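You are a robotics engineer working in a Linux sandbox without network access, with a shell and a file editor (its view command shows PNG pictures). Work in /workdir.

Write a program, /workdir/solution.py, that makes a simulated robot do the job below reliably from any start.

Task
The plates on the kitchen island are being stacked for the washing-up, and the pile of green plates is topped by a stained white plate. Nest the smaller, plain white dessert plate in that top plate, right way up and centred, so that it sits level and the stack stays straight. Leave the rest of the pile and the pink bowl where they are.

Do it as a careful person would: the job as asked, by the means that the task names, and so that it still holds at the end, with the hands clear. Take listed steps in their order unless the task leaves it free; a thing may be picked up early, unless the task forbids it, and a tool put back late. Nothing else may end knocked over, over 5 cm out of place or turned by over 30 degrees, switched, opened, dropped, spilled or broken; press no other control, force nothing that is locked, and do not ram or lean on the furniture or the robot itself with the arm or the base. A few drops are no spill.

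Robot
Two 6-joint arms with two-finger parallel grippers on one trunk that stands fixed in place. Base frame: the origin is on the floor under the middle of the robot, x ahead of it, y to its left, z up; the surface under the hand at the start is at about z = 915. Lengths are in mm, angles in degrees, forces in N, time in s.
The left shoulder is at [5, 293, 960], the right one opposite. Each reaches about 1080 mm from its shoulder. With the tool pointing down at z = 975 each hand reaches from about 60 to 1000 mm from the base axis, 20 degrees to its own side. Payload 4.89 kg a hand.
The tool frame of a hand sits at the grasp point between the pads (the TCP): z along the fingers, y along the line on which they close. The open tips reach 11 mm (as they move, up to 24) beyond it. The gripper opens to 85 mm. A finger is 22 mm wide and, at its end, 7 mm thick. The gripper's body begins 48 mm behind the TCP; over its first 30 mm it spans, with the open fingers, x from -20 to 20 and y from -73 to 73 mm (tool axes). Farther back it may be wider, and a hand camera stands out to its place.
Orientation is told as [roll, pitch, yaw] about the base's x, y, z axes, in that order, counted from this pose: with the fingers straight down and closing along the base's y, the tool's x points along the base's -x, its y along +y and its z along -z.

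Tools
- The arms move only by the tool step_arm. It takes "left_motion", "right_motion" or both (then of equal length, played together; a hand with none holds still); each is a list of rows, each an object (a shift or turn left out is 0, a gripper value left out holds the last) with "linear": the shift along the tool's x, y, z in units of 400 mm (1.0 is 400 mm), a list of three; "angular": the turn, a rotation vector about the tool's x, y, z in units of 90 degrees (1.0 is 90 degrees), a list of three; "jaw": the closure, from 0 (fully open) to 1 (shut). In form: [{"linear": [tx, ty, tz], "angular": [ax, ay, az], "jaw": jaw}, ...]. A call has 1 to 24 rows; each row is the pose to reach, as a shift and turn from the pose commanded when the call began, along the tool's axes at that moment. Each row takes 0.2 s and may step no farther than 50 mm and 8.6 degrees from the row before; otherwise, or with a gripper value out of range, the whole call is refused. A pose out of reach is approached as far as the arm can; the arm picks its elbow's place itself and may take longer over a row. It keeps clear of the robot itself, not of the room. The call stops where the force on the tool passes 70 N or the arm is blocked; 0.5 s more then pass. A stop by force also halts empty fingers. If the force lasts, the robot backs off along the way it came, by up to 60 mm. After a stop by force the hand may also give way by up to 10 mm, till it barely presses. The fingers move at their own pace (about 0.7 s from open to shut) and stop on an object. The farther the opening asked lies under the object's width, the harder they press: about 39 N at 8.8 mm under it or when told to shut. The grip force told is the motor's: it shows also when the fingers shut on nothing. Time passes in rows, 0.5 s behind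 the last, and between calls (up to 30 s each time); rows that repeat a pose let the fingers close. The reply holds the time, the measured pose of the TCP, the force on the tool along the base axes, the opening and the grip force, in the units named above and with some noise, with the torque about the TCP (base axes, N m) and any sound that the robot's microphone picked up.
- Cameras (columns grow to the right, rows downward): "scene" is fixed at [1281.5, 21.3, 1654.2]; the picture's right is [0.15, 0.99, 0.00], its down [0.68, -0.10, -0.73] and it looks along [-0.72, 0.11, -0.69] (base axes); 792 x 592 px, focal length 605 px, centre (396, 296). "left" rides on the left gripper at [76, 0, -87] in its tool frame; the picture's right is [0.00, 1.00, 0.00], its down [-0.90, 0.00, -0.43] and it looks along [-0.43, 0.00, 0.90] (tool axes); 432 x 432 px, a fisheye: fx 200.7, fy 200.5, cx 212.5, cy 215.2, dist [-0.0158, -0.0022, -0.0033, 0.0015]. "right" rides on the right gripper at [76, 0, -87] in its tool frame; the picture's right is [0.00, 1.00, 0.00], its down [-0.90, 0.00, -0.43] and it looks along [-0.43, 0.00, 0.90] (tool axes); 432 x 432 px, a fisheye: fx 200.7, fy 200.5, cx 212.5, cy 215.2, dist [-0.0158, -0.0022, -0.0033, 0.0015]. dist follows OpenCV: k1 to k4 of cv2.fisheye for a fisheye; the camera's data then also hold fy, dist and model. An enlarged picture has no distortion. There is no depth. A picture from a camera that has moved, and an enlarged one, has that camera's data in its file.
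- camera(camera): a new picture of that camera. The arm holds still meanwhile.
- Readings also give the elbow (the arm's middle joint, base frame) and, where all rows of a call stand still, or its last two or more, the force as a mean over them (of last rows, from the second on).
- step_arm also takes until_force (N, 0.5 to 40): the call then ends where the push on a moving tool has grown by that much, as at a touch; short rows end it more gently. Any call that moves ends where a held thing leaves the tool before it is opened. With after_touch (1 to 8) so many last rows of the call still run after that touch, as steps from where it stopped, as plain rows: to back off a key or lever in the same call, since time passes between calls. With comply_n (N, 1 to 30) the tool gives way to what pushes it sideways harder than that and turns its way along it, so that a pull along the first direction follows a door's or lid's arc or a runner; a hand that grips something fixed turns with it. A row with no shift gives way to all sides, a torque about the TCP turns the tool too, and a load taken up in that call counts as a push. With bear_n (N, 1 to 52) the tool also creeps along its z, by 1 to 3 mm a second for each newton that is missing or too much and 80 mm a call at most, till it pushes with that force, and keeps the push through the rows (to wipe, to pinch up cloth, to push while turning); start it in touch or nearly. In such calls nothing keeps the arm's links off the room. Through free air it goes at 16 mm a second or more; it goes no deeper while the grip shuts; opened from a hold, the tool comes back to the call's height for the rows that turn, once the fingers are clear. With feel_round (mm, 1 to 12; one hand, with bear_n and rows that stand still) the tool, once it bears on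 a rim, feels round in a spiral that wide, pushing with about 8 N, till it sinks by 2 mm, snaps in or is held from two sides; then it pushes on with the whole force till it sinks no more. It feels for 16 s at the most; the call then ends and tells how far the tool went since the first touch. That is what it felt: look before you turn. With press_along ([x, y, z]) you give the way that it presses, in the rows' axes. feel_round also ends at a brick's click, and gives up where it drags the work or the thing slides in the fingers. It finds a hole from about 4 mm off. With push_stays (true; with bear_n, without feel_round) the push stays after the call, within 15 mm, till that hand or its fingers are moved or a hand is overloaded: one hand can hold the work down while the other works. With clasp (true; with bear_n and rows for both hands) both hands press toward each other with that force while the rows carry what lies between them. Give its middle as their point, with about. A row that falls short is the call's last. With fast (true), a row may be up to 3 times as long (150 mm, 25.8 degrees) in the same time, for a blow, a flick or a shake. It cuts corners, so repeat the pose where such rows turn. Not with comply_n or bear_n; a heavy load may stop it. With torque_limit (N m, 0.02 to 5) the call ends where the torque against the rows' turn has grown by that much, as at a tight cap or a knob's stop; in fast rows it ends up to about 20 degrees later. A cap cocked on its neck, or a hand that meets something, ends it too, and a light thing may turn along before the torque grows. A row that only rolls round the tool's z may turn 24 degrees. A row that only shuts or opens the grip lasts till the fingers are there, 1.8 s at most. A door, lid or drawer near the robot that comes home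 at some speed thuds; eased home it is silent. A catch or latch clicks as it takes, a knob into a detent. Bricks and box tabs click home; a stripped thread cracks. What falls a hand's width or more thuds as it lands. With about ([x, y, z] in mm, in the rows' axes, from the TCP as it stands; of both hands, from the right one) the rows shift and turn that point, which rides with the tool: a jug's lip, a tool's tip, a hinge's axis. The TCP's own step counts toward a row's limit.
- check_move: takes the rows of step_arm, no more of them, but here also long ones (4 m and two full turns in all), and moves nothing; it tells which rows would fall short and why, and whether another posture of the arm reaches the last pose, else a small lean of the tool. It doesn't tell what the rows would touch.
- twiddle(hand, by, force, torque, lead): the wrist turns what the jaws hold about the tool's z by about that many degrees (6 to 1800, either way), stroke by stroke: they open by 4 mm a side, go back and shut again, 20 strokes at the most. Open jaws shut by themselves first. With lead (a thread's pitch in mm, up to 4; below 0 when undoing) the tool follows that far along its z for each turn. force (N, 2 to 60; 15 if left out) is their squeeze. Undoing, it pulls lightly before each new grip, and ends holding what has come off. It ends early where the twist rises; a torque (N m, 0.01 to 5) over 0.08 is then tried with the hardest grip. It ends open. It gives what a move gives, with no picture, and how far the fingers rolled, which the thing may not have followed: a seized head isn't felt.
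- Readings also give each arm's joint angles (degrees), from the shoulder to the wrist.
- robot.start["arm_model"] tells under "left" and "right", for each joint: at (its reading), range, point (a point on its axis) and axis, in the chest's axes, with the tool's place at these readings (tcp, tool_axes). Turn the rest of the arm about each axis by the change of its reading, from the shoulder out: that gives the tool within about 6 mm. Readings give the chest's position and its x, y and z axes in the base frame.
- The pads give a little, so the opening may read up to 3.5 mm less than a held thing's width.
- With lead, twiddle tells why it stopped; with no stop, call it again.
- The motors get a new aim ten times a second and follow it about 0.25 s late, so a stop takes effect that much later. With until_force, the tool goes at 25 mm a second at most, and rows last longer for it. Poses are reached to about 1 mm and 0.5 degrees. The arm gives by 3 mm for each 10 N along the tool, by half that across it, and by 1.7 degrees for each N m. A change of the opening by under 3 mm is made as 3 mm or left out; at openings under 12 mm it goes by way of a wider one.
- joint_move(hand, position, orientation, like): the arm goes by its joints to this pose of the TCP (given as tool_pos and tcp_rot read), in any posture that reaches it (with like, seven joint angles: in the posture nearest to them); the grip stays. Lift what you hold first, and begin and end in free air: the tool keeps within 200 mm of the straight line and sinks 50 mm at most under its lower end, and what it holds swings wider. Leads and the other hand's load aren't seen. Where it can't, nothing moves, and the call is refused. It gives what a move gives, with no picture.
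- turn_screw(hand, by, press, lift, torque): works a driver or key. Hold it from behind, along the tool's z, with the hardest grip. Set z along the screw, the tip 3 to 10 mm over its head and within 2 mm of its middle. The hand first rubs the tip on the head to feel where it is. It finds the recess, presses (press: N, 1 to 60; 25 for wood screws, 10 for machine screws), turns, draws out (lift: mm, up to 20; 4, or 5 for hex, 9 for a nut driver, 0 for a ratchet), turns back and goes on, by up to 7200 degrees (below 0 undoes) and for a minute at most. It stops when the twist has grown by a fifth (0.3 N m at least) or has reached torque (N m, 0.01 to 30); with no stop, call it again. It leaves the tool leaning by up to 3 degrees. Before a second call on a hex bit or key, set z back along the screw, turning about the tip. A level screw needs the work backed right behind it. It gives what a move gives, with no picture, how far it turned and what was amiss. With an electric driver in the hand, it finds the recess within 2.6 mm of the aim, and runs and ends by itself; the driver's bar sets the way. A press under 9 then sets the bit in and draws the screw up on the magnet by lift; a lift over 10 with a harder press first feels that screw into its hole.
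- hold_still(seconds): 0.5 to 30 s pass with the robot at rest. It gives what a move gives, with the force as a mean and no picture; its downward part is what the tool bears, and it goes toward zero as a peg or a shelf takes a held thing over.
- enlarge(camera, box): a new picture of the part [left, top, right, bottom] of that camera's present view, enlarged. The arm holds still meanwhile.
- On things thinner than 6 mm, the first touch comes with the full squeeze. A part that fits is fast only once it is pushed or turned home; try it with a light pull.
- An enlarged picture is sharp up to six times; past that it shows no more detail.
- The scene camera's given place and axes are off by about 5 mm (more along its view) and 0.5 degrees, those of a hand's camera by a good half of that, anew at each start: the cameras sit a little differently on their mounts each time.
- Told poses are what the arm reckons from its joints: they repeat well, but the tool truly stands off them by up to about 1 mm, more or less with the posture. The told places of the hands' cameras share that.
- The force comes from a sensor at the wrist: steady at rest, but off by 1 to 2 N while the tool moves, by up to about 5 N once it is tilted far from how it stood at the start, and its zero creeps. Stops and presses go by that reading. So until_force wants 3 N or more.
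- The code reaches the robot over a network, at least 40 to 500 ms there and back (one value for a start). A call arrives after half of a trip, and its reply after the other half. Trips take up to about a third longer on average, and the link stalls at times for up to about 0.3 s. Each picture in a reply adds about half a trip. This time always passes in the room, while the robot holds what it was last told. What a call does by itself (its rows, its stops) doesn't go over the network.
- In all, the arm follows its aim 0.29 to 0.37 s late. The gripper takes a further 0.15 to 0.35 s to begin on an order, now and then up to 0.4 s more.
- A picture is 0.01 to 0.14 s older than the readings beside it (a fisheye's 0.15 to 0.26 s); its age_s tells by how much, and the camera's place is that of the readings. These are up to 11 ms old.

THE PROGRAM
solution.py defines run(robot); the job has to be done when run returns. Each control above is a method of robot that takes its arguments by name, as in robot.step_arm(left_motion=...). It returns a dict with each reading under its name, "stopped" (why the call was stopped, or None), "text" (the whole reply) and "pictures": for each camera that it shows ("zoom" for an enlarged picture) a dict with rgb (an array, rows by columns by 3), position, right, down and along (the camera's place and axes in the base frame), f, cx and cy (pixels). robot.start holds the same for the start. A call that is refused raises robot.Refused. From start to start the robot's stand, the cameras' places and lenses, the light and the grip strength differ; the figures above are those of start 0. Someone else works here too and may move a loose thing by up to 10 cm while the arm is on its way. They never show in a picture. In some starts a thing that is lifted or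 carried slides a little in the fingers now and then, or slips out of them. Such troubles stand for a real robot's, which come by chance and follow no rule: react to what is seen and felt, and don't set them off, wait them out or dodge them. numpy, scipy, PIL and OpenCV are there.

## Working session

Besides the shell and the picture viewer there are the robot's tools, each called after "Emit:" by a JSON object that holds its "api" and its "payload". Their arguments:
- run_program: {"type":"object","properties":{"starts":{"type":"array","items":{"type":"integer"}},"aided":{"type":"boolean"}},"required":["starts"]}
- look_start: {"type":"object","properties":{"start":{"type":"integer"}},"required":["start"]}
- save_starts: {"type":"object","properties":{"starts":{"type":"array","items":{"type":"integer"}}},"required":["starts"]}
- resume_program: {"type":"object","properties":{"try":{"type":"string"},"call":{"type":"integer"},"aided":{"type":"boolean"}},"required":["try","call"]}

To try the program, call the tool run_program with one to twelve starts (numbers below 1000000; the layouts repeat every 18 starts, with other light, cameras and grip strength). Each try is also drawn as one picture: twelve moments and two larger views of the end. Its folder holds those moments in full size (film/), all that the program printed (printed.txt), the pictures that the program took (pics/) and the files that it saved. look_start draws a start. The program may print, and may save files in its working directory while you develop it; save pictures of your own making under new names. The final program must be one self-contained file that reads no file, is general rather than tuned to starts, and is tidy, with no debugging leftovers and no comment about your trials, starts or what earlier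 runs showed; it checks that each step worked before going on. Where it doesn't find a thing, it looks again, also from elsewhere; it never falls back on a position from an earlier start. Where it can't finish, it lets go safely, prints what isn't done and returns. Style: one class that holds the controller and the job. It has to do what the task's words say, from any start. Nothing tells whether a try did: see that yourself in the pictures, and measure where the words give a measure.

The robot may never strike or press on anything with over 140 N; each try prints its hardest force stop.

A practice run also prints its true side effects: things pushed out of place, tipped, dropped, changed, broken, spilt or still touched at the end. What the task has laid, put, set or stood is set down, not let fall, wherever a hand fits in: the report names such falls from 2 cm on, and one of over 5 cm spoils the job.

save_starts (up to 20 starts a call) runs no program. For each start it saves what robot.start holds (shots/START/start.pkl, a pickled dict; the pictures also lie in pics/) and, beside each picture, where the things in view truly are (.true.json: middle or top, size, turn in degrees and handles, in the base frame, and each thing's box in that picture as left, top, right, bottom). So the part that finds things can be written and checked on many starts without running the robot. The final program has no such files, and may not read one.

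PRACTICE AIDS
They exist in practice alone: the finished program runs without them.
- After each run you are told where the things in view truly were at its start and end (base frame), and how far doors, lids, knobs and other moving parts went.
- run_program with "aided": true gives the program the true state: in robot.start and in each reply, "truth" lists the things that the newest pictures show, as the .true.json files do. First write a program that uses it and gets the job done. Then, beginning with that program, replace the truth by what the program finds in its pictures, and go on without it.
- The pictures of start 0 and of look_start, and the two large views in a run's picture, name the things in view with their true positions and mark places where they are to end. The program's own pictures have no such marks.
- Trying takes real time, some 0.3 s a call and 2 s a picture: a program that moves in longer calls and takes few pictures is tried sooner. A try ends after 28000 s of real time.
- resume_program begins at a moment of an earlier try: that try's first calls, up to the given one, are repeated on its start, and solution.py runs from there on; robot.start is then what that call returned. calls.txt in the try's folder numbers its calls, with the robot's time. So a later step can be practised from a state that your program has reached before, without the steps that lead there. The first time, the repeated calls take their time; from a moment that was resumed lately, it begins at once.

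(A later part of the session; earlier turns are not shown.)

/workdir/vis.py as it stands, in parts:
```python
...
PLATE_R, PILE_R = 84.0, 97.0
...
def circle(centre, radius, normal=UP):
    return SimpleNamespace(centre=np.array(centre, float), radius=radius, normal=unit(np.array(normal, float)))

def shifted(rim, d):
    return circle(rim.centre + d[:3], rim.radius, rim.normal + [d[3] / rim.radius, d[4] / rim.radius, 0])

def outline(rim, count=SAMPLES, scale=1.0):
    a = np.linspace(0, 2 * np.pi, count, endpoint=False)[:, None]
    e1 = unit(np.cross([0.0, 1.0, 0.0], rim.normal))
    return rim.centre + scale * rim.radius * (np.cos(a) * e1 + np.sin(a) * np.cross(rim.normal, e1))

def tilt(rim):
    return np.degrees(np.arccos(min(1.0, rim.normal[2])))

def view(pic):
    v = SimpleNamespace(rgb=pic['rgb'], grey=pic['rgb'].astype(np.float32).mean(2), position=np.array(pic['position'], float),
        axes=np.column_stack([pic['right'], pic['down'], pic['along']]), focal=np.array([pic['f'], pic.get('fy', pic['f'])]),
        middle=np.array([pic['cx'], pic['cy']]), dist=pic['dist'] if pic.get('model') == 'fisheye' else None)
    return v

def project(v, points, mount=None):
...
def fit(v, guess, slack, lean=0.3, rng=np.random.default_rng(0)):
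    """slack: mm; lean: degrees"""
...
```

```bash
cd /workdir; cat >> vis.py <<'E'

def bundle(rims):
    """mount error and common circle"""
    start = rims[-1]
    def model(x):
        r = shifted(circle(start.centre, start.radius), x[6:11]); r.radius += x[11]
        return r
    def residual(x):
        pts = outline(model(x))
        res = [np.sum((project(r.view, pts[r.index], x[:6]) - r.pixels) * r.across, 1) / 1.5 for r in rims]
        return np.concatenate([*res, x[:3] / 3, x[3:6] / 0.35, x[9:11] / 0.5, x[11:] / 0.3])
    s = least_squares(residual, np.zeros(12))
    return s.x[:6], model(s.x), np.sqrt(np.mean(s.fun[:-9] ** 2)) * 1.5
E
cat > t2.py <<'E'
import pickle,json,time,sys,glob
from vis import *
np.set_printoptions(precision=1,suppress=True,sign=' ')
def L(n): return pickle.load(open(n+'.pkl','rb'))
rng=np.random.default_rng(1)
def exact(c):
    c=np.array(c,float); k=np.round((c[:2]-[933.3,162.6])/35.355); return np.r_[np.array([933.3,162.6])+k*35.355,986]
for run in sorted(glob.glob('runs/008_*')+glob.glob('runs/010_*')):
    rims=[];line=run[5:].ljust(12)
    for n in ('v1z','v2z','v3z'):
        d=L(run+'/'+n); P=exact(d['truth'][('snack plate',False)]['centre'])
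        r=fit(view(d['pic']),circle(P+rng.uniform(-5,5,3),PLATE_R),12,1); rims.append(r)
        line+=f' {r.centre-P} {r.support:.2f} {r.rms:.2f}'
    m,c,rms=bundle(rims)
    print(line,'=>',c.centre-P,f'{c.radius:.2f} t{tilt(c):.1f} rms{rms:.2f}',m)
E
python3 t2.py
```

```text
008_start0   [-0.1  0.7 -1.6] 0.81 0.24 [ 0.1  0.4 -1.9] 0.85 0.29 [ 0.2  0.5 -2.1] 0.86 0.25 => [-0.1  0.6 -2.5] 84.11 t0.4 rms0.35 [ 1.2 -0.9 -0.5 -0.2 -0.2  0.1]
008_start1   [-1.  -2.8 -4.7] 0.82 0.21 [-2.4 -1.8 -4.9] 0.86 0.29 [-1.8 -2.5 -4.7] 0.85 0.26 => [-0.1 -0.2 -2.5] 84.04 t0.3 rms0.30 [-0.9  2.5  0.  -0.1 -0.3  0.1]
008_start10  [-5.6  0.2 -2.2] 0.81 0.25 [-5.2  3.3 -1.6] 0.86 0.31 [-5.1  3.9 -3. ] 0.76 0.26 => [-0.8  0.8 -2.3] 84.08 t0.2 rms0.32 [-0.2 -2.1  3.6 -0.3 -0.5  0. ]
008_start11  [ 6.3  1.7 -4.2] 0.69 0.34 [ 6.5 -2.4 -5.2] 0.83 0.31 [ 7.1 -2.7 -3.4] 0.83 0.30 => [ 0.9  0.8 -4. ] 83.97 t0.5 rms0.48 [ 2.5 -0.3 -6.  -0.3  0.1 -0.1]
008_start12  [-4.8 -1.3  1.6] 0.85 0.24 [-4.8  2.2  2. ] 0.90 0.33 [-5.   2.9 -0.4] 0.87 0.29 => [-0.3  0.1 -2.8] 84.25 t0.2 rms0.36 [ 0.8 -2.5  5.2 -0.4  0.1 -0. ]
008_start13  [-2.1 -1.2 -0.9] 0.80 0.23 [-3.2 -0.4  0.5] 0.90 0.34 [-3.8  0.7 -0.7] 0.81 0.28 => [-1.4 -0.7 -4.2] 84.16 t0.3 rms0.46 [ 3.3 -0.8  2.9 -0.1 -0.1 -0.2]
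008_start8   [ 2.6 -5.2 -3.3] 0.84 0.24 [-0.5 -5.5 -3.2] 0.86 0.27 [-0.9 -5.6 -2.1] 0.83 0.26 => [ 0.4  0.3 -1. ] 83.97 t0.3 rms0.29 [ 1.2  4.9 -1.2 -0.3 -0.3 -0.1]
008_start9   [-1.3 -2.  -0.5] 0.88 0.25 [-2.3 -0.6 -0.6] 0.91 0.28 [-2.5 -0.2 -1. ] 0.86 0.24 => [ 0.3  0.1 -2.1] 84.10 t0.3 rms0.29 [ 1.5  0.6  2.2 -0.2 -0.2 -0.1]
010_start1   [-0.7 -2.9 -4.9] 0.83 0.23 [-2.4 -2.  -4.9] 0.86 0.28 [-1.5 -2.6 -4.8] 0.82 0.27 => [-0.4 -0.4 -2.7] 84.01 t0.1 rms0.28 [-0.3  1.8 -0.5 -0.2 -0.3 -0.1]
010_start11  [ 8.2  2.3 -5. ] 0.81 0.27 [ 6.3 -3.6 -4. ] 0.74 0.26 [ 6.4 -2.7 -2.9] 0.79 0.26 => [ 0.5  1.  -4.1] 83.85 t0.4 rms0.32 [ 3.3  1.9 -6.   0.2 -0.1 -0. ]
010_start14  [ 1.9  1.1 -1.8] 0.83 0.21 [ 1.1 -0.5 -2.3] 0.85 0.27 [ 1.4 -0.2 -1.7] 0.86 0.26 => [ 0.3  2.1 -1.2] 83.97 t0.2 rms0.33 [ 0.9  1.  -1.9 -0.1 -0.3  0.3]
010_start15  [ 0.   0.7 -4.9] 0.72 0.24 [ 1.8 -1.4 -3.8] 0.72 0.29 [ 1.  -0.7 -3.4] 0.81 0.28 => [-1.6 -3.4 -4.3] 83.94 t0.2 rms0.35 [ 2.9 -2.7 -1.9  0.2 -0.5 -0.3]
010_start2   [-4.5 -1.5 -1.1] 0.78 0.26 [-4.7  3.4 -1. ] 0.77 0.25 [-4.2  2.2 -2.2] 0.81 0.27 => [ 0.3  0.5 -2. ] 84.20 t0.3 rms0.32 [-0.6 -1.7  3.9 -0.5 -0.2  0.2]
```

```bash
cd /workdir && ls && cat lib.py && cat ex9.py
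```

```text
an1.py
an2.py
an3.py
dump.py
ex1.py
ex2.py
ex3.py
ex4.py
ex5.py
ex6.py
ex7.py
ex8.py
ex9.py
kin.py
lib.py
m0.png
m1.png
m2.png
mont.py
pics
runs
shots
solution.py
start0
t1.py
t2.py
v.png
v2.png
vis.py
import pickle, time
import numpy as np
from scipy.spatial.transform import Rotation as Rot
DOWN=np.diag([-1.,1.,-1.])
def side(az,pitch,flip=False):
    a=np.radians(az);p=np.radians(pitch)
    z=np.array([np.cos(a)*np.cos(p),np.sin(a)*np.cos(p),-np.sin(p)])
    x=np.array([np.sin(a),-np.cos(a),0])*(-1 if flip else 1)
    return np.c_[x,np.cross(z,x),z]
def rpy(R): return Rot.from_matrix(R@DOWN).as_euler('xyz',degrees=True).tolist()
class B:
    def __init__(s,robot):
        s.r=robot; s.last=robot.start; s.n=0; s.truth={}; s.note(robot.start)
    def note(s,r):
        if 'left_tool_pos' in r: s.last=r
        t=r.get('truth')
        if t:
            for x in (t['things'] if isinstance(t,dict) else t):
                s.truth[(x['name'],'top' in x)]=x
        return r
    def pose(s,h):
        return np.array(s.last[h+'_tool_pos']),Rot.from_euler('xyz',s.last[h+'_tcp_rot'],degrees=True).as_matrix()@DOWN
    def move(s,h,p,R=None,jaw=None,step=35,ang=7,hold=0,**kw):
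        while True:
            p0,R0=s.pose(h)
            if R is None: R=R0
            d=R0.T@(np.array(p)-p0); w=Rot.from_matrix(R0.T@R).as_rotvec()
            n=max(1,int(np.ceil(max(np.linalg.norm(d)/step,np.degrees(np.linalg.norm(w))/ang))))
            rows=[]
            for k in range(1,min(n,24-hold)+1):
                row={'linear':(d*k/n/400).tolist(),'angular':(w*k/n/(np.pi/2)).tolist()}
                if jaw is not None: row['jaw']=jaw
                rows.append(row)
            rows+= [rows[-1]]*hold
            r=s.note(s.r.step_arm(**{h+'_motion':rows},**kw))
            if r['stopped'] or n<=24-hold: break
        s.say(h,r); return r
    def say(s,h,r):
        print('t',r['time'],h,r[h+'_tool_pos'],r[h+'_tcp_rot'],'F',r[h+'_contact_force'],'M',r[h+'_moment'],'w',r[h+'_grip_width'],r[h+'_grip_force'],r['stopped'])
    def jm(s,h,p,R,like=None):
        kw={'like':like} if like else {}
        r=s.note(s.r.joint_move(hand=h,position=list(map(float,p)),orientation=rpy(R),**kw)); s.say(h,r); return r
    def save(s,name,pic):
        pickle.dump(dict(pic=pic,truth=dict(s.truth),L=s.pose('left'),R=s.pose('right')),open(name+'.pkl','wb'))
    def cam(s,c,name):
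        r=s.note(s.r.camera(camera=c)); s.save(name,r['pictures'][c]); return r['pictures'][c]
    def zoom(s,c,box,name):
        r=s.note(s.r.enlarge(camera=c,box=[int(b) for b in box])); z=r['pictures']['zoom']; s.save(name,z)
        return z
def project(c,P):
    d=np.atleast_2d(P)-c['position']; x=d@c['right'];y=d@c['down'];z=d@c['along']
    if c.get('model')=='fisheye':
        r=np.hypot(x,y); th=np.arctan2(r,z); k=c['dist']; t2=th*th
        s=th*(1+t2*(k[0]+t2*(k[1]+t2*(k[2]+t2*k[3]))))/np.maximum(r,1e-9)
    else: s=1/z
    return np.c_[c['cx']+c['f']*x*s,c['cy']+c.get('fy',c['f'])*y*s]
def ring(c,r,n=72):
    a=np.linspace(0,2*np.pi,n,endpoint=False); return np.array(c)+r*np.c_[np.cos(a),np.sin(a),0*a]
def boxof(c,P,m=6):
    u=project(c,P); H,W=c['rgb'].shape[:2]
    return [max(0,u[:,0].min()-m),max(0,u[:,1].min()-m),min(W,u[:,0].max()+m),min(H,u[:,1].max()+m)]
def tr(b,names=('snack plate','cereal bowl','lunch plate')):
    print('   TRUE',[(n,b.truth[(n,False)]['centre'],b.truth[(n,False)]['tilt'],b.truth[(n,False)]['foot_top_z']) for n in names if (n,False) in b.truth])
def watch_pose(T):
    d=np.array(T[:2])-[60,-420]; n=np.linalg.norm(d); a=d/n
    so=max(170,n-680); cam=np.r_[np.array(T[:2])-a*so,1205]
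    t=np.arctan2(so,cam[2]-T[2])-np.radians(13)
    z=np.r_[a*np.sin(t),-np.cos(t)]; y=np.array([-a[1],a[0],0]); R=np.c_[np.cross(y,z),y,z]
    return cam-R@[76,0,-87],R
def run(robot):
    b=B(robot); log=open('log.txt','w')
    getP=lambda:np.array(b.truth[('snack plate',False)]['centre'])+[0,0,8.5]
    getS=lambda:np.array(b.truth[('lunch plate',True)]['top'])+[0,0,16]
    def T(tag,cam='left',zoom=None,full=True):
        if full: c=b.cam(cam,tag); b.pic=c
        r=b.last; p,R=b.pose('left'); t=b.truth[('snack plate',False)]
        if zoom: b.zoom(cam,boxof(b.pic,ring(getP(),95) if zoom=='P' else ring(getS(),108),4),tag+'z')
        print(tag,r['time'],r['left_tool_pos'],np.round(R.T@(np.array(t['centre'])-p),1).tolist(),r['left_contact_force'][2],r['left_grip_width'],r['left_grip_force'],[(b.truth[(n,False)]['centre'],b.truth[(n,False)]['tilt']) for n in ('snack plate','cereal bowl','lunch plate') if (n,False) in b.truth],file=log,flush=True)
    def say(h,r):
        if r['stopped']: print('STOP',r['time'],r['stopped'],file=log)
    b.say=say
    def view(az,pitch,back,up):
        R=side(az,pitch); h=np.array([np.cos(np.radians(az)),np.sin(np.radians(az)),0])
        return getP()-h*(85+back)+[0,0,up]-R[:,0]*35,R
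    az=-45; h=np.array([np.cos(np.radians(az)),np.sin(np.radians(az)),0]); R=side(az,14); z=R[:,2]
    b.jm('left',*view(-5,28,50,110),like=[0,35,0,80,10,-80,-95]); b.move('left',*view(-5,28,50,110),hold=1)
    T('v1',zoom='P')
    b.move('left',*view(-62,22,50,100),hold=2); T('v2',zoom='P')
    def at(E,pitch,depth,**k):
        R=side(az,pitch); return b.move('left',E-R[:,2]*(23.5-depth),R,**k)
    up=np.array([0,0,1.])
    for k in range(4):
        b.move('left',*view(az,15,35,70),jaw=0.78,hold=2); T('v3',zoom='P')
        P=getP(); E=P-h*85
        at(E+up,14,-15); at(E+up,14,9,step=8,hold=2); T('a2',zoom='P')
        if np.linalg.norm(getP()-P)<=2: break
        at(E+up*60,14,-60)
    b.move('right',*watch_pose(getP()),hold=2); T('w0','right','P')
    at(E+up,14,9,jaw=1,hold=4)
    at(E+up*22-h*5,22,9,step=4); T('u1','right')
    at(E+up*23-h*26,24,9,step=4); T('u2','right')
    E2=E+up*19.5-h*26
    at(E2,24,9,step=2); T('u3','right')
    at(E2,24,9,jaw=0.78,hold=4); T('w1','right','P')
    at(E2,24,22,step=4,hold=1); T('u4','right')
    at(E2,24,22,jaw=1,hold=4); T('u5','right')
    at(E2+up*12,14,22,step=3,ang=2,hold=2); T('w2','right','P')
    off=getP()-b.pose('left')[0]
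    b.move('right',*watch_pose(getS()),hold=2); T('s0','right','S')
    S=getS(); p=S-off; p[2]=b.pose('left')[0][2]
    R2=side(az,21)
    b.move('left',p,R2,step=20,hold=2); T('s1','right','P'); T('s1s','right','S',False)
    for k in range(2):
        S=getS(); c=np.array(b.truth[('snack plate',False)]['centre'])
        goal=S+h*2+[0,0,12 if k==0 else -0.5]
        b.move('left',b.pose('left')[0]+goal-c,R2,step=5,hold=3); T('k%d'%k,'right','S')
    p=b.pose('left')[0]
    b.move('left',p+[0,0,3],R2,jaw=0.84,hold=4); T('m','right')
    b.move('left',p+[0,0,6]-h*35,R2,step=2.5,hold=1)
    b.move('left',p+[0,0,90]-h*80,R2); T('p','right','S')
```

```bash
cd /workdir && cat vis.py && cat t1.py && cat t2.py && ls runs | tail -30
```

```text
from types import SimpleNamespace
import cv2
import numpy as np
from scipy import fft, ndimage
from scipy.optimize import least_squares
from scipy.spatial.transform import Rotation

UP = np.array([0.0, 0.0, 1.0])
COUNTER_Z = 915.0
PLATE_R, PILE_R = 84.0, 97.0
SAMPLES = 144

def unit(v):
    return v / np.linalg.norm(v, axis=-1, keepdims=True)

def circle(centre, radius, normal=UP):
    return SimpleNamespace(centre=np.array(centre, float), radius=radius, normal=unit(np.array(normal, float)))

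def shifted(rim, d):
    return circle(rim.centre + d[:3], rim.radius, rim.normal + [d[3] / rim.radius, d[4] / rim.radius, 0])

def outline(rim, count=SAMPLES, scale=1.0):
    a = np.linspace(0, 2 * np.pi, count, endpoint=False)[:, None]
    e1 = unit(np.cross([0.0, 1.0, 0.0], rim.normal))
    return rim.centre + scale * rim.radius * (np.cos(a) * e1 + np.sin(a) * np.cross(rim.normal, e1))

def tilt(rim):
    return np.degrees(np.arccos(min(1.0, rim.normal[2])))

def view(pic):
    v = SimpleNamespace(rgb=pic['rgb'], grey=pic['rgb'].astype(np.float32).mean(2), position=np.array(pic['position'], float),
        axes=np.column_stack([pic['right'], pic['down'], pic['along']]), focal=np.array([pic['f'], pic.get('fy', pic['f'])]),
        middle=np.array([pic['cx'], pic['cy']]), dist=pic['dist'] if pic.get('model') == 'fisheye' else None)
    return v

def project(v, points, mount=None):
    d = (points - v.position) @ v.axes
    if mount is not None:
        d = (d - mount[:3]) @ Rotation.from_rotvec(np.radians(mount[3:])).as_matrix()
    if v.dist is None:
        scale = 1 / np.maximum(d[..., 2], 1e-3)
    else:
        r = np.maximum(np.hypot(d[..., 0], d[..., 1]), 1e-9)
        theta = np.arctan2(r, d[..., 2])
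        scale = theta * np.polyval([*v.dist[::-1], 1], np.minimum(theta, 1.2) ** 2) / r
    return v.middle + v.focal * d[..., :2] * scale[..., None]

def inside(v, uv, margin=2):
    ok = ((uv > margin) & (uv < np.array(v.grey.shape[::-1]) - 1 - margin)).all(-1)
    if v.dist is not None:
        ok &= np.linalg.norm(uv - np.array(v.grey.shape) / 2, axis=-1) < len(v.grey) / 2 - 8 - margin
    return ok

def sample(image, uv):
    uv = (np.clip(uv, -1e4, 1e4) - 0.5).astype(np.float32)
    return cv2.remap(image, uv[..., 0], uv[..., 1], cv2.INTER_LINEAR, borderMode=cv2.BORDER_REPLICATE)

def edges(v, rim, reach):
    """Edges near the outline that have an even surface on their inner side."""
    fine = project(v, outline(rim, SAMPLES * 5))
    along = unit(np.roll(fine, -1, 0) - np.roll(fine, 1, 0))
    across = along[:, ::-1] * [1, -1]
    across *= np.sign(np.sum((fine - fine.mean(0)) * across))
    steps = np.arange(-reach - 8, reach + 5, 0.5)
    strip = sample(v.grey, fine[:, None] + steps[:, None] * across[:, None])
    strip = ndimage.uniform_filter1d(strip, 5, axis=0, mode='wrap')[::5]
    slope = 2 * np.abs(ndimage.gaussian_filter1d(strip, 1.4, axis=1, order=1))
    noise = max(0.7, 4.0 * np.median(slope[:, :16]))
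    peak = (slope > noise) & (slope >= np.roll(slope, 1, 1)) & (slope > np.roll(slope, -1, 1))
    tops = np.where(peak, slope, 0)
    before = np.max([np.roll(tops, k, 1) for k in range(1, 13)], axis=0)
    after = np.max([np.roll(tops, -k, 1) for k in range(1, 8)], axis=0)
    peak &= (before < 0.35 * slope) & (slope >= 0.35 * after) & (np.abs(steps) <= reach)
    at, across = fine[::5], across[::5]
    peak &= inside(v, at[:, None] + steps[:, None] * across[:, None])
    i, j = np.nonzero(peak)
    a, b, c = slope[i, j - 1], slope[i, j], slope[i, j + 1]
    offset = steps[j] + 0.25 * (a - c) / (a - 2 * b + c)
    return at, across, i, offset

def fit(v, guess, slack, lean=0.3, rng=np.random.default_rng(0)):
    """slack: mm; lean: degrees"""
    limit = np.array([slack] * 3 + [np.radians(lean) * guess.radius] * 2)
    rim = guess
    total = np.zeros(5)
    for stage in range(4):
        base = project(v, outline(rim))
        motion = np.stack([project(v, outline(shifted(rim, d))) - base for d in np.eye(5)], -1)
        px = np.median(np.linalg.norm(motion[:, :, :3], axis=(1, 2))) / np.sqrt(2)
        reach = np.ceil([px * np.hypot(limit[0], limit[3]) + 2, px * limit[0] / 3 + 4, 3, 3][stage])
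        at, across, i, offset = edges(v, rim, reach)
        if len(i) < 20:
            return None
        J = np.einsum('nk,nkp->np', across, motion)[i]
        prior = np.diag(1 / limit ** 2)
        tol = [1.5 + 0.04 * reach, 1.2, 0.9, 0.9][stage]
        d = np.zeros(5)
        if stage < 2:
            pick = rng.integers(len(i), size=(1500, 5))
            A, b = J[pick], offset[pick]
            trials = np.linalg.solve(A.transpose(0, 2, 1) @ A + prior, (np.einsum('tnp,tn->tp', A, b) - prior @ total)[..., None])[..., 0]
            trials = np.vstack([trials[(np.abs(trials + total) < 1.2 * limit).all(1)], d])
            d = trials[np.argmax(np.maximum(0, 1 - ((trials @ J.T - offset) / tol) ** 2).sum(1))]
        for _ in range(8):
            w = np.maximum(0, 1 - ((J @ d - offset) / (1.5 * tol)) ** 2) ** 2
            d = np.linalg.solve(J.T @ (J * w[:, None]) + 4 * prior, J.T @ (w * offset) - 4 * prior @ total)
        rim = shifted(rim, d); total += d
    good = np.abs(J @ d - offset) < tol
    rim.support = good.sum() / SAMPLES
    rim.seen = inside(v, at).mean()
    rim.rms = np.sqrt(np.mean((J @ d - offset)[good] ** 2)) if good.any() else 9
    rim.view, rim.index, rim.across = v, i[good], across[i[good]]
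    rim.pixels = at[i[good]] + offset[good, None] * rim.across
    return rim

def search(v, z, radii, count=6, normal=UP):
    cell = 2.0
    xs, ys = np.arange(300, 1300, cell), np.arange(-550, 650, cell)
    grid = np.stack([*np.meshgrid(xs, ys), np.full((len(ys), len(xs)), z)], -1)
    uv = project(v, grid)
    flat = sample(ndimage.gaussian_filter(v.grey, 0.5), uv)
    gx, gy = (ndimage.gaussian_filter(flat, 0.7, order=o) for o in ((0, 1), (1, 0)))
    valid = inside(v, uv, 4)
    if not valid.any():
        return []
    g2 = ndimage.gaussian_filter((gx + 1j * gy) ** 2, 0.8)
    field = valid * g2 / (np.abs(g2) + max(1.0, 4 * np.median(np.abs(g2[valid]))))
    spectrum = fft.fft2(field.astype(np.complex64))
    offset = cell * (fft.fftfreq(len(xs), 1 / len(xs)) + 1j * fft.fftfreq(len(ys), 1 / len(ys))[:, None])
    distance, turn = np.abs(offset), np.exp(-2j * np.angle(offset)).astype(np.complex64)
    scores = []
    for r in radii:
        ring = np.maximum(0, 1 - np.abs(distance - r) / (1.2 * cell)).astype(np.float32)
        scores.append(fft.ifft2(spectrum * fft.fft2(ring * turn / ring.sum())).real)
    scores = np.array(scores)
    best, which = scores.max(0), scores.argmax(0)
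    found = []
    for _ in range(count):
        j, i = np.unravel_index(best.argmax(), best.shape)
        if best[j, i] < 0.15:
            break
        found.append((grid[j, i], radii[which[j, i]], best[j, i]))
        best[max(0, j - 6):j + 7, max(0, i - 6):i + 7] = 0
    return found

def colours(v, rim):
    def band(scales, drop):
        low = circle(rim.centre - drop * rim.normal, rim.radius, rim.normal)
        uv = np.stack([project(v, outline(low, 72, s)) for s in scales])
        rgb = sample(ndimage.gaussian_filter(v.rgb.astype(np.float32), (1, 1, 0)), uv)[inside(v, uv)] + 1
        return (rgb[:, 0] - rgb[:, 1]) / rgb.mean(1)
    floor, flange = band(np.linspace(0.05, 0.42, 8), 16), band([0.8, 0.86, 0.92], 3)
    if len(floor) < 20: return np.nan
    return np.percentile(floor, 80) - np.median(flange)

def find(v, radius, low, high):
    z = (low + high) / 2; cz = v.position[2]
    radii = np.arange(radius * (cz - z) / (cz - low), radius * (cz - z) / (cz - high) + 2, 2.0)
    out = []
    for c, r, s in search(v, z, radii):
        rim = fit(v, circle(v.position + (c - v.position) * radius / r, radius), 15)
        if rim is not None:
            rim.hough = s; rim.stain = colours(v, rim); out.append(rim)
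    return out

def bundle(rims):
    """mount error and common circle"""
    start = rims[-1]
    def model(x):
        r = shifted(circle(start.centre, start.radius), x[6:11]); r.radius += x[11]
        return r
    def residual(x):
        pts = outline(model(x))
        res = [np.sum((project(r.view, pts[r.index], x[:6]) - r.pixels) * r.across, 1) / 1.5 for r in rims]
        return np.concatenate([*res, x[:3] / 3, x[3:6] / 0.35, x[9:11] / 0.5, x[11:] / 0.3])
    s = least_squares(residual, np.zeros(12))
    return s.x[:6], model(s.x), np.sqrt(np.mean(s.fun[:-9] ** 2)) * 1.5
import pickle,json,time,sys
from vis import *
np.set_printoptions(precision=1,suppress=True)
for s in range(18):
    st=pickle.load(open(f'shots/{s}/start.pkl','rb')); v=view(st['pictures']['scene'])
    th=json.load(open(f'shots/{s}/pics/000_scene.true.json'))['things']
    P=np.array([t for t in th if t['name']=='snack plate'][0]['centre'])+[0,0,10]
    S=np.array([t for t in th if t['name']=='lunch plate' and 'top' in t][0]['top'])+[0,0,16]
    t=time.time(); line=f'{s} '
    for R,lo,hi,T in ((PLATE_R,925,1010,P),(PILE_R,930,990,S)):
        c=sorted(find(v,R,lo,hi),key=lambda r:-r.support)
        line+=' | '+' ; '.join(f'{r.centre-T} sup {r.support:.2f}/{r.seen:.2f} h{r.hough:.2f} st{r.stain:.3f}' for r in c[:1])
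        line+=' next '+' '.join(f'{r.support:.2f}' for r in c if np.linalg.norm(r.centre-c[0].centre)>6)
    print(line,round(time.time()-t,1))
import pickle,json,time,sys,glob
from vis import *
np.set_printoptions(precision=1,suppress=True,sign=' ')
def L(n): return pickle.load(open(n+'.pkl','rb'))
rng=np.random.default_rng(1)
def exact(c):
    c=np.array(c,float); k=np.round((c[:2]-[933.3,162.6])/35.355); return np.r_[np.array([933.3,162.6])+k*35.355,986]
for run in sorted(glob.glob('runs/008_*')+glob.glob('runs/010_*')):
    rims=[];line=run[5:].ljust(12)
    for n in ('v1z','v2z','v3z'):
        d=L(run+'/'+n); P=exact(d['truth'][('snack plate',False)]['centre'])
        r=fit(view(d['pic']),circle(P+rng.uniform(-5,5,3),PLATE_R),12,1); rims.append(r)
        line+=f' {r.centre-P} {r.support:.2f} {r.rms:.2f}'
    m,c,rms=bundle(rims)
    print(line,'=>',c.centre-P,f'{c.radius:.2f} t{tilt(c):.1f} rms{rms:.2f}',m)
002_start2
003_start2
004_start0
004_start1
004_start2
004_start3
004_start4
004_start5
005_start2
006_start2
007_start2
007_start3
007_start4
007_start5
007_start6
007_start7
008_start0
008_start1
008_start10
008_start11
008_start12
008_start13
008_start8
008_start9
009_start1
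010_start1
010_start11
010_start14
010_start15
010_start2
```

View /workdir/start0/pics/000_scene.png

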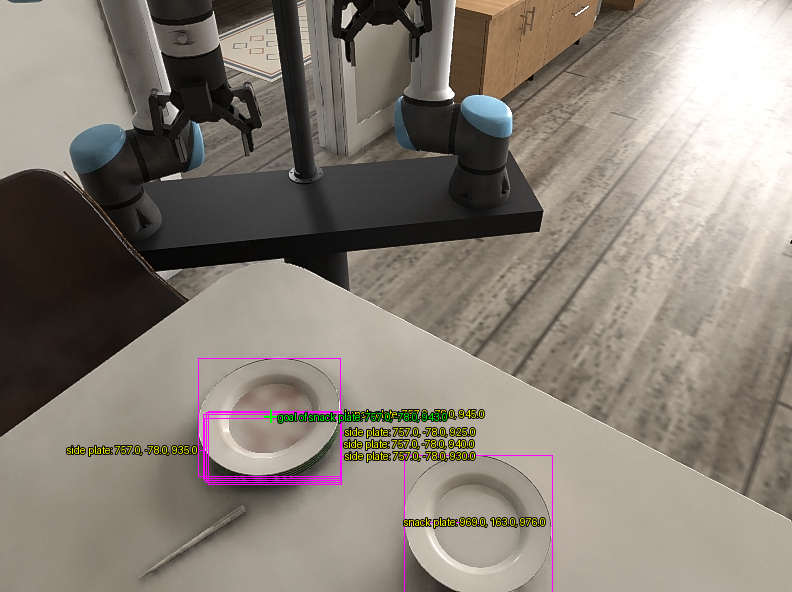

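```bash
cd /workdir && cat mont.py && ls runs/010_start1 && python3 t2.py && cd runs/010_start1 && python3 ../../mont.py /workdir/m0.png 4 v1z.pkl v2z.pkl v3z.pkl a2z.pkl w0z.pkl w1z.pkl w2z.pkl s0z.pkl s1z.pkl s1sz.pkl k1z.pkl pz.pkl
```

```text
import sys,pickle
from PIL import Image
out=sys.argv[1]; cols=int(sys.argv[2]); ims=[]
for f in sys.argv[3:]:
    ims.append(Image.fromarray(pickle.load(open(f,'rb'))['pic']['rgb']) if f.endswith('pkl') else Image.open(f))
w=max(i.width for i in ims);h=max(i.height for i in ims)
W=Image.new('RGB',(w*cols,h*((len(ims)+cols-1)//cols)))
for k,i in enumerate(ims): W.paste(i,(k%cols*w,k//cols*h))
W.save(out)
a2.pkl
a2z.pkl
calls.txt
film
film.png
k0.pkl
k0z.pkl
k1.pkl
k1z.pkl
log.txt
m.pkl
p.pkl
pics
printed.txt
pz.pkl
s0.pkl
s0z.pkl
s1.pkl
s1sz.pkl
s1z.pkl
solution.py
u1.pkl
u2.pkl
u3.pkl
u4.pkl
u5.pkl
v1.pkl
v1z.pkl
v2.pkl
v2z.pkl
v3.pkl
v3z.pkl
w0.pkl
w0z.pkl
w1.pkl
w1z.pkl
w2.pkl
w2z.pkl
008_start0   [-0.1  0.7 -1.6] 0.81 0.24 [ 0.1  0.4 -1.9] 0.85 0.29 [ 0.2  0.5 -2.1] 0.86 0.25 => [-0.1  0.6 -2.5] 84.11 t0.4 rms0.35 [ 1.2 -0.9 -0.5 -0.2 -0.2  0.1]
008_start1   [-1.  -2.8 -4.7] 0.82 0.21 [-2.4 -1.8 -4.9] 0.86 0.29 [-1.8 -2.5 -4.7] 0.85 0.26 => [-0.1 -0.2 -2.5] 84.04 t0.3 rms0.30 [-0.9  2.5  0.  -0.1 -0.3  0.1]
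008_start10  [-5.6  0.2 -2.2] 0.81 0.25 [-5.2  3.3 -1.6] 0.86 0.31 [-5.1  3.9 -3. ] 0.76 0.26 => [-0.8  0.8 -2.3] 84.08 t0.2 rms0.32 [-0.2 -2.1  3.6 -0.3 -0.5  0. ]
008_start11  [ 6.3  1.7 -4.2] 0.69 0.34 [ 6.5 -2.4 -5.2] 0.83 0.31 [ 7.1 -2.7 -3.4] 0.83 0.30 => [ 0.9  0.8 -4. ] 83.97 t0.5 rms0.48 [ 2.5 -0.3 -6.  -0.3  0.1 -0.1]
008_start12  [-4.8 -1.3  1.6] 0.85 0.24 [-4.8  2.2  2. ] 0.90 0.33 [-5.   2.9 -0.4] 0.87 0.29 => [-0.3  0.1 -2.8] 84.25 t0.2 rms0.36 [ 0.8 -2.5  5.2 -0.4  0.1 -0. ]
008_start13  [-2.1 -1.2 -0.9] 0.80 0.23 [-3.2 -0.4  0.5] 0.90 0.34 [-3.8  0.7 -0.7] 0.81 0.28 => [-1.4 -0.7 -4.2] 84.16 t0.3 rms0.46 [ 3.3 -0.8  2.9 -0.1 -0.1 -0.2]
008_start8   [ 2.6 -5.2 -3.3] 0.84 0.24 [-0.5 -5.5 -3.2] 0.86 0.27 [-0.9 -5.6 -2.1] 0.83 0.26 => [ 0.4  0.3 -1. ] 83.97 t0.3 rms0.29 [ 1.2  4.9 -1.2 -0.3 -0.3 -0.1]
008_start9   [-1.3 -2.  -0.5] 0.88 0.25 [-2.3 -0.6 -0.6] 0.91 0.28 [-2.5 -0.2 -1. ] 0.86 0.24 => [ 0.3  0.1 -2.1] 84.10 t0.3 rms0.29 [ 1.5  0.6  2.2 -0.2 -0.2 -0.1]
010_start1   [-0.7 -2.9 -4.9] 0.83 0.23 [-2.4 -2.  -4.9] 0.86 0.28 [-1.5 -2.6 -4.8] 0.82 0.27 => [-0.4 -0.4 -2.7] 84.01 t0.1 rms0.28 [-0.3  1.8 -0.5 -0.2 -0.3 -0.1]
010_start11  [ 8.2  2.3 -5. ] 0.81 0.27 [ 6.3 -3.6 -4. ] 0.74 0.26 [ 6.4 -2.7 -2.9] 0.79 0.26 => [ 0.5  1.  -4.1] 83.85 t0.4 rms0.32 [ 3.3  1.9 -6.   0.2 -0.1 -0. ]
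010_start14  [ 1.9  1.1 -1.8] 0.83 0.21 [ 1.1 -0.5 -2.3] 0.85 0.27 [ 1.4 -0.2 -1.7] 0.86 0.26 => [ 0.3  2.1 -1.2] 83.97 t0.2 rms0.33 [ 0.9  1.  -1.9 -0.1 -0.3  0.3]
010_start15  [ 0.   0.7 -4.9] 0.72 0.24 [ 1.8 -1.4 -3.8] 0.72 0.29 [ 1.  -0.7 -3.4] 0.81 0.28 => [-1.6 -3.4 -4.3] 83.94 t0.2 rms0.35 [ 2.9 -2.7 -1.9  0.2 -0.5 -0.3]
010_start2   [-4.5 -1.5 -1.1] 0.78 0.26 [-4.7  3.4 -1. ] 0.77 0.25 [-4.2  2.2 -2.2] 0.81 0.27 => [ 0.3  0.5 -2. ] 84.20 t0.3 rms0.32 [-0.6 -1.7  3.9 -0.5 -0.2  0.2]
```

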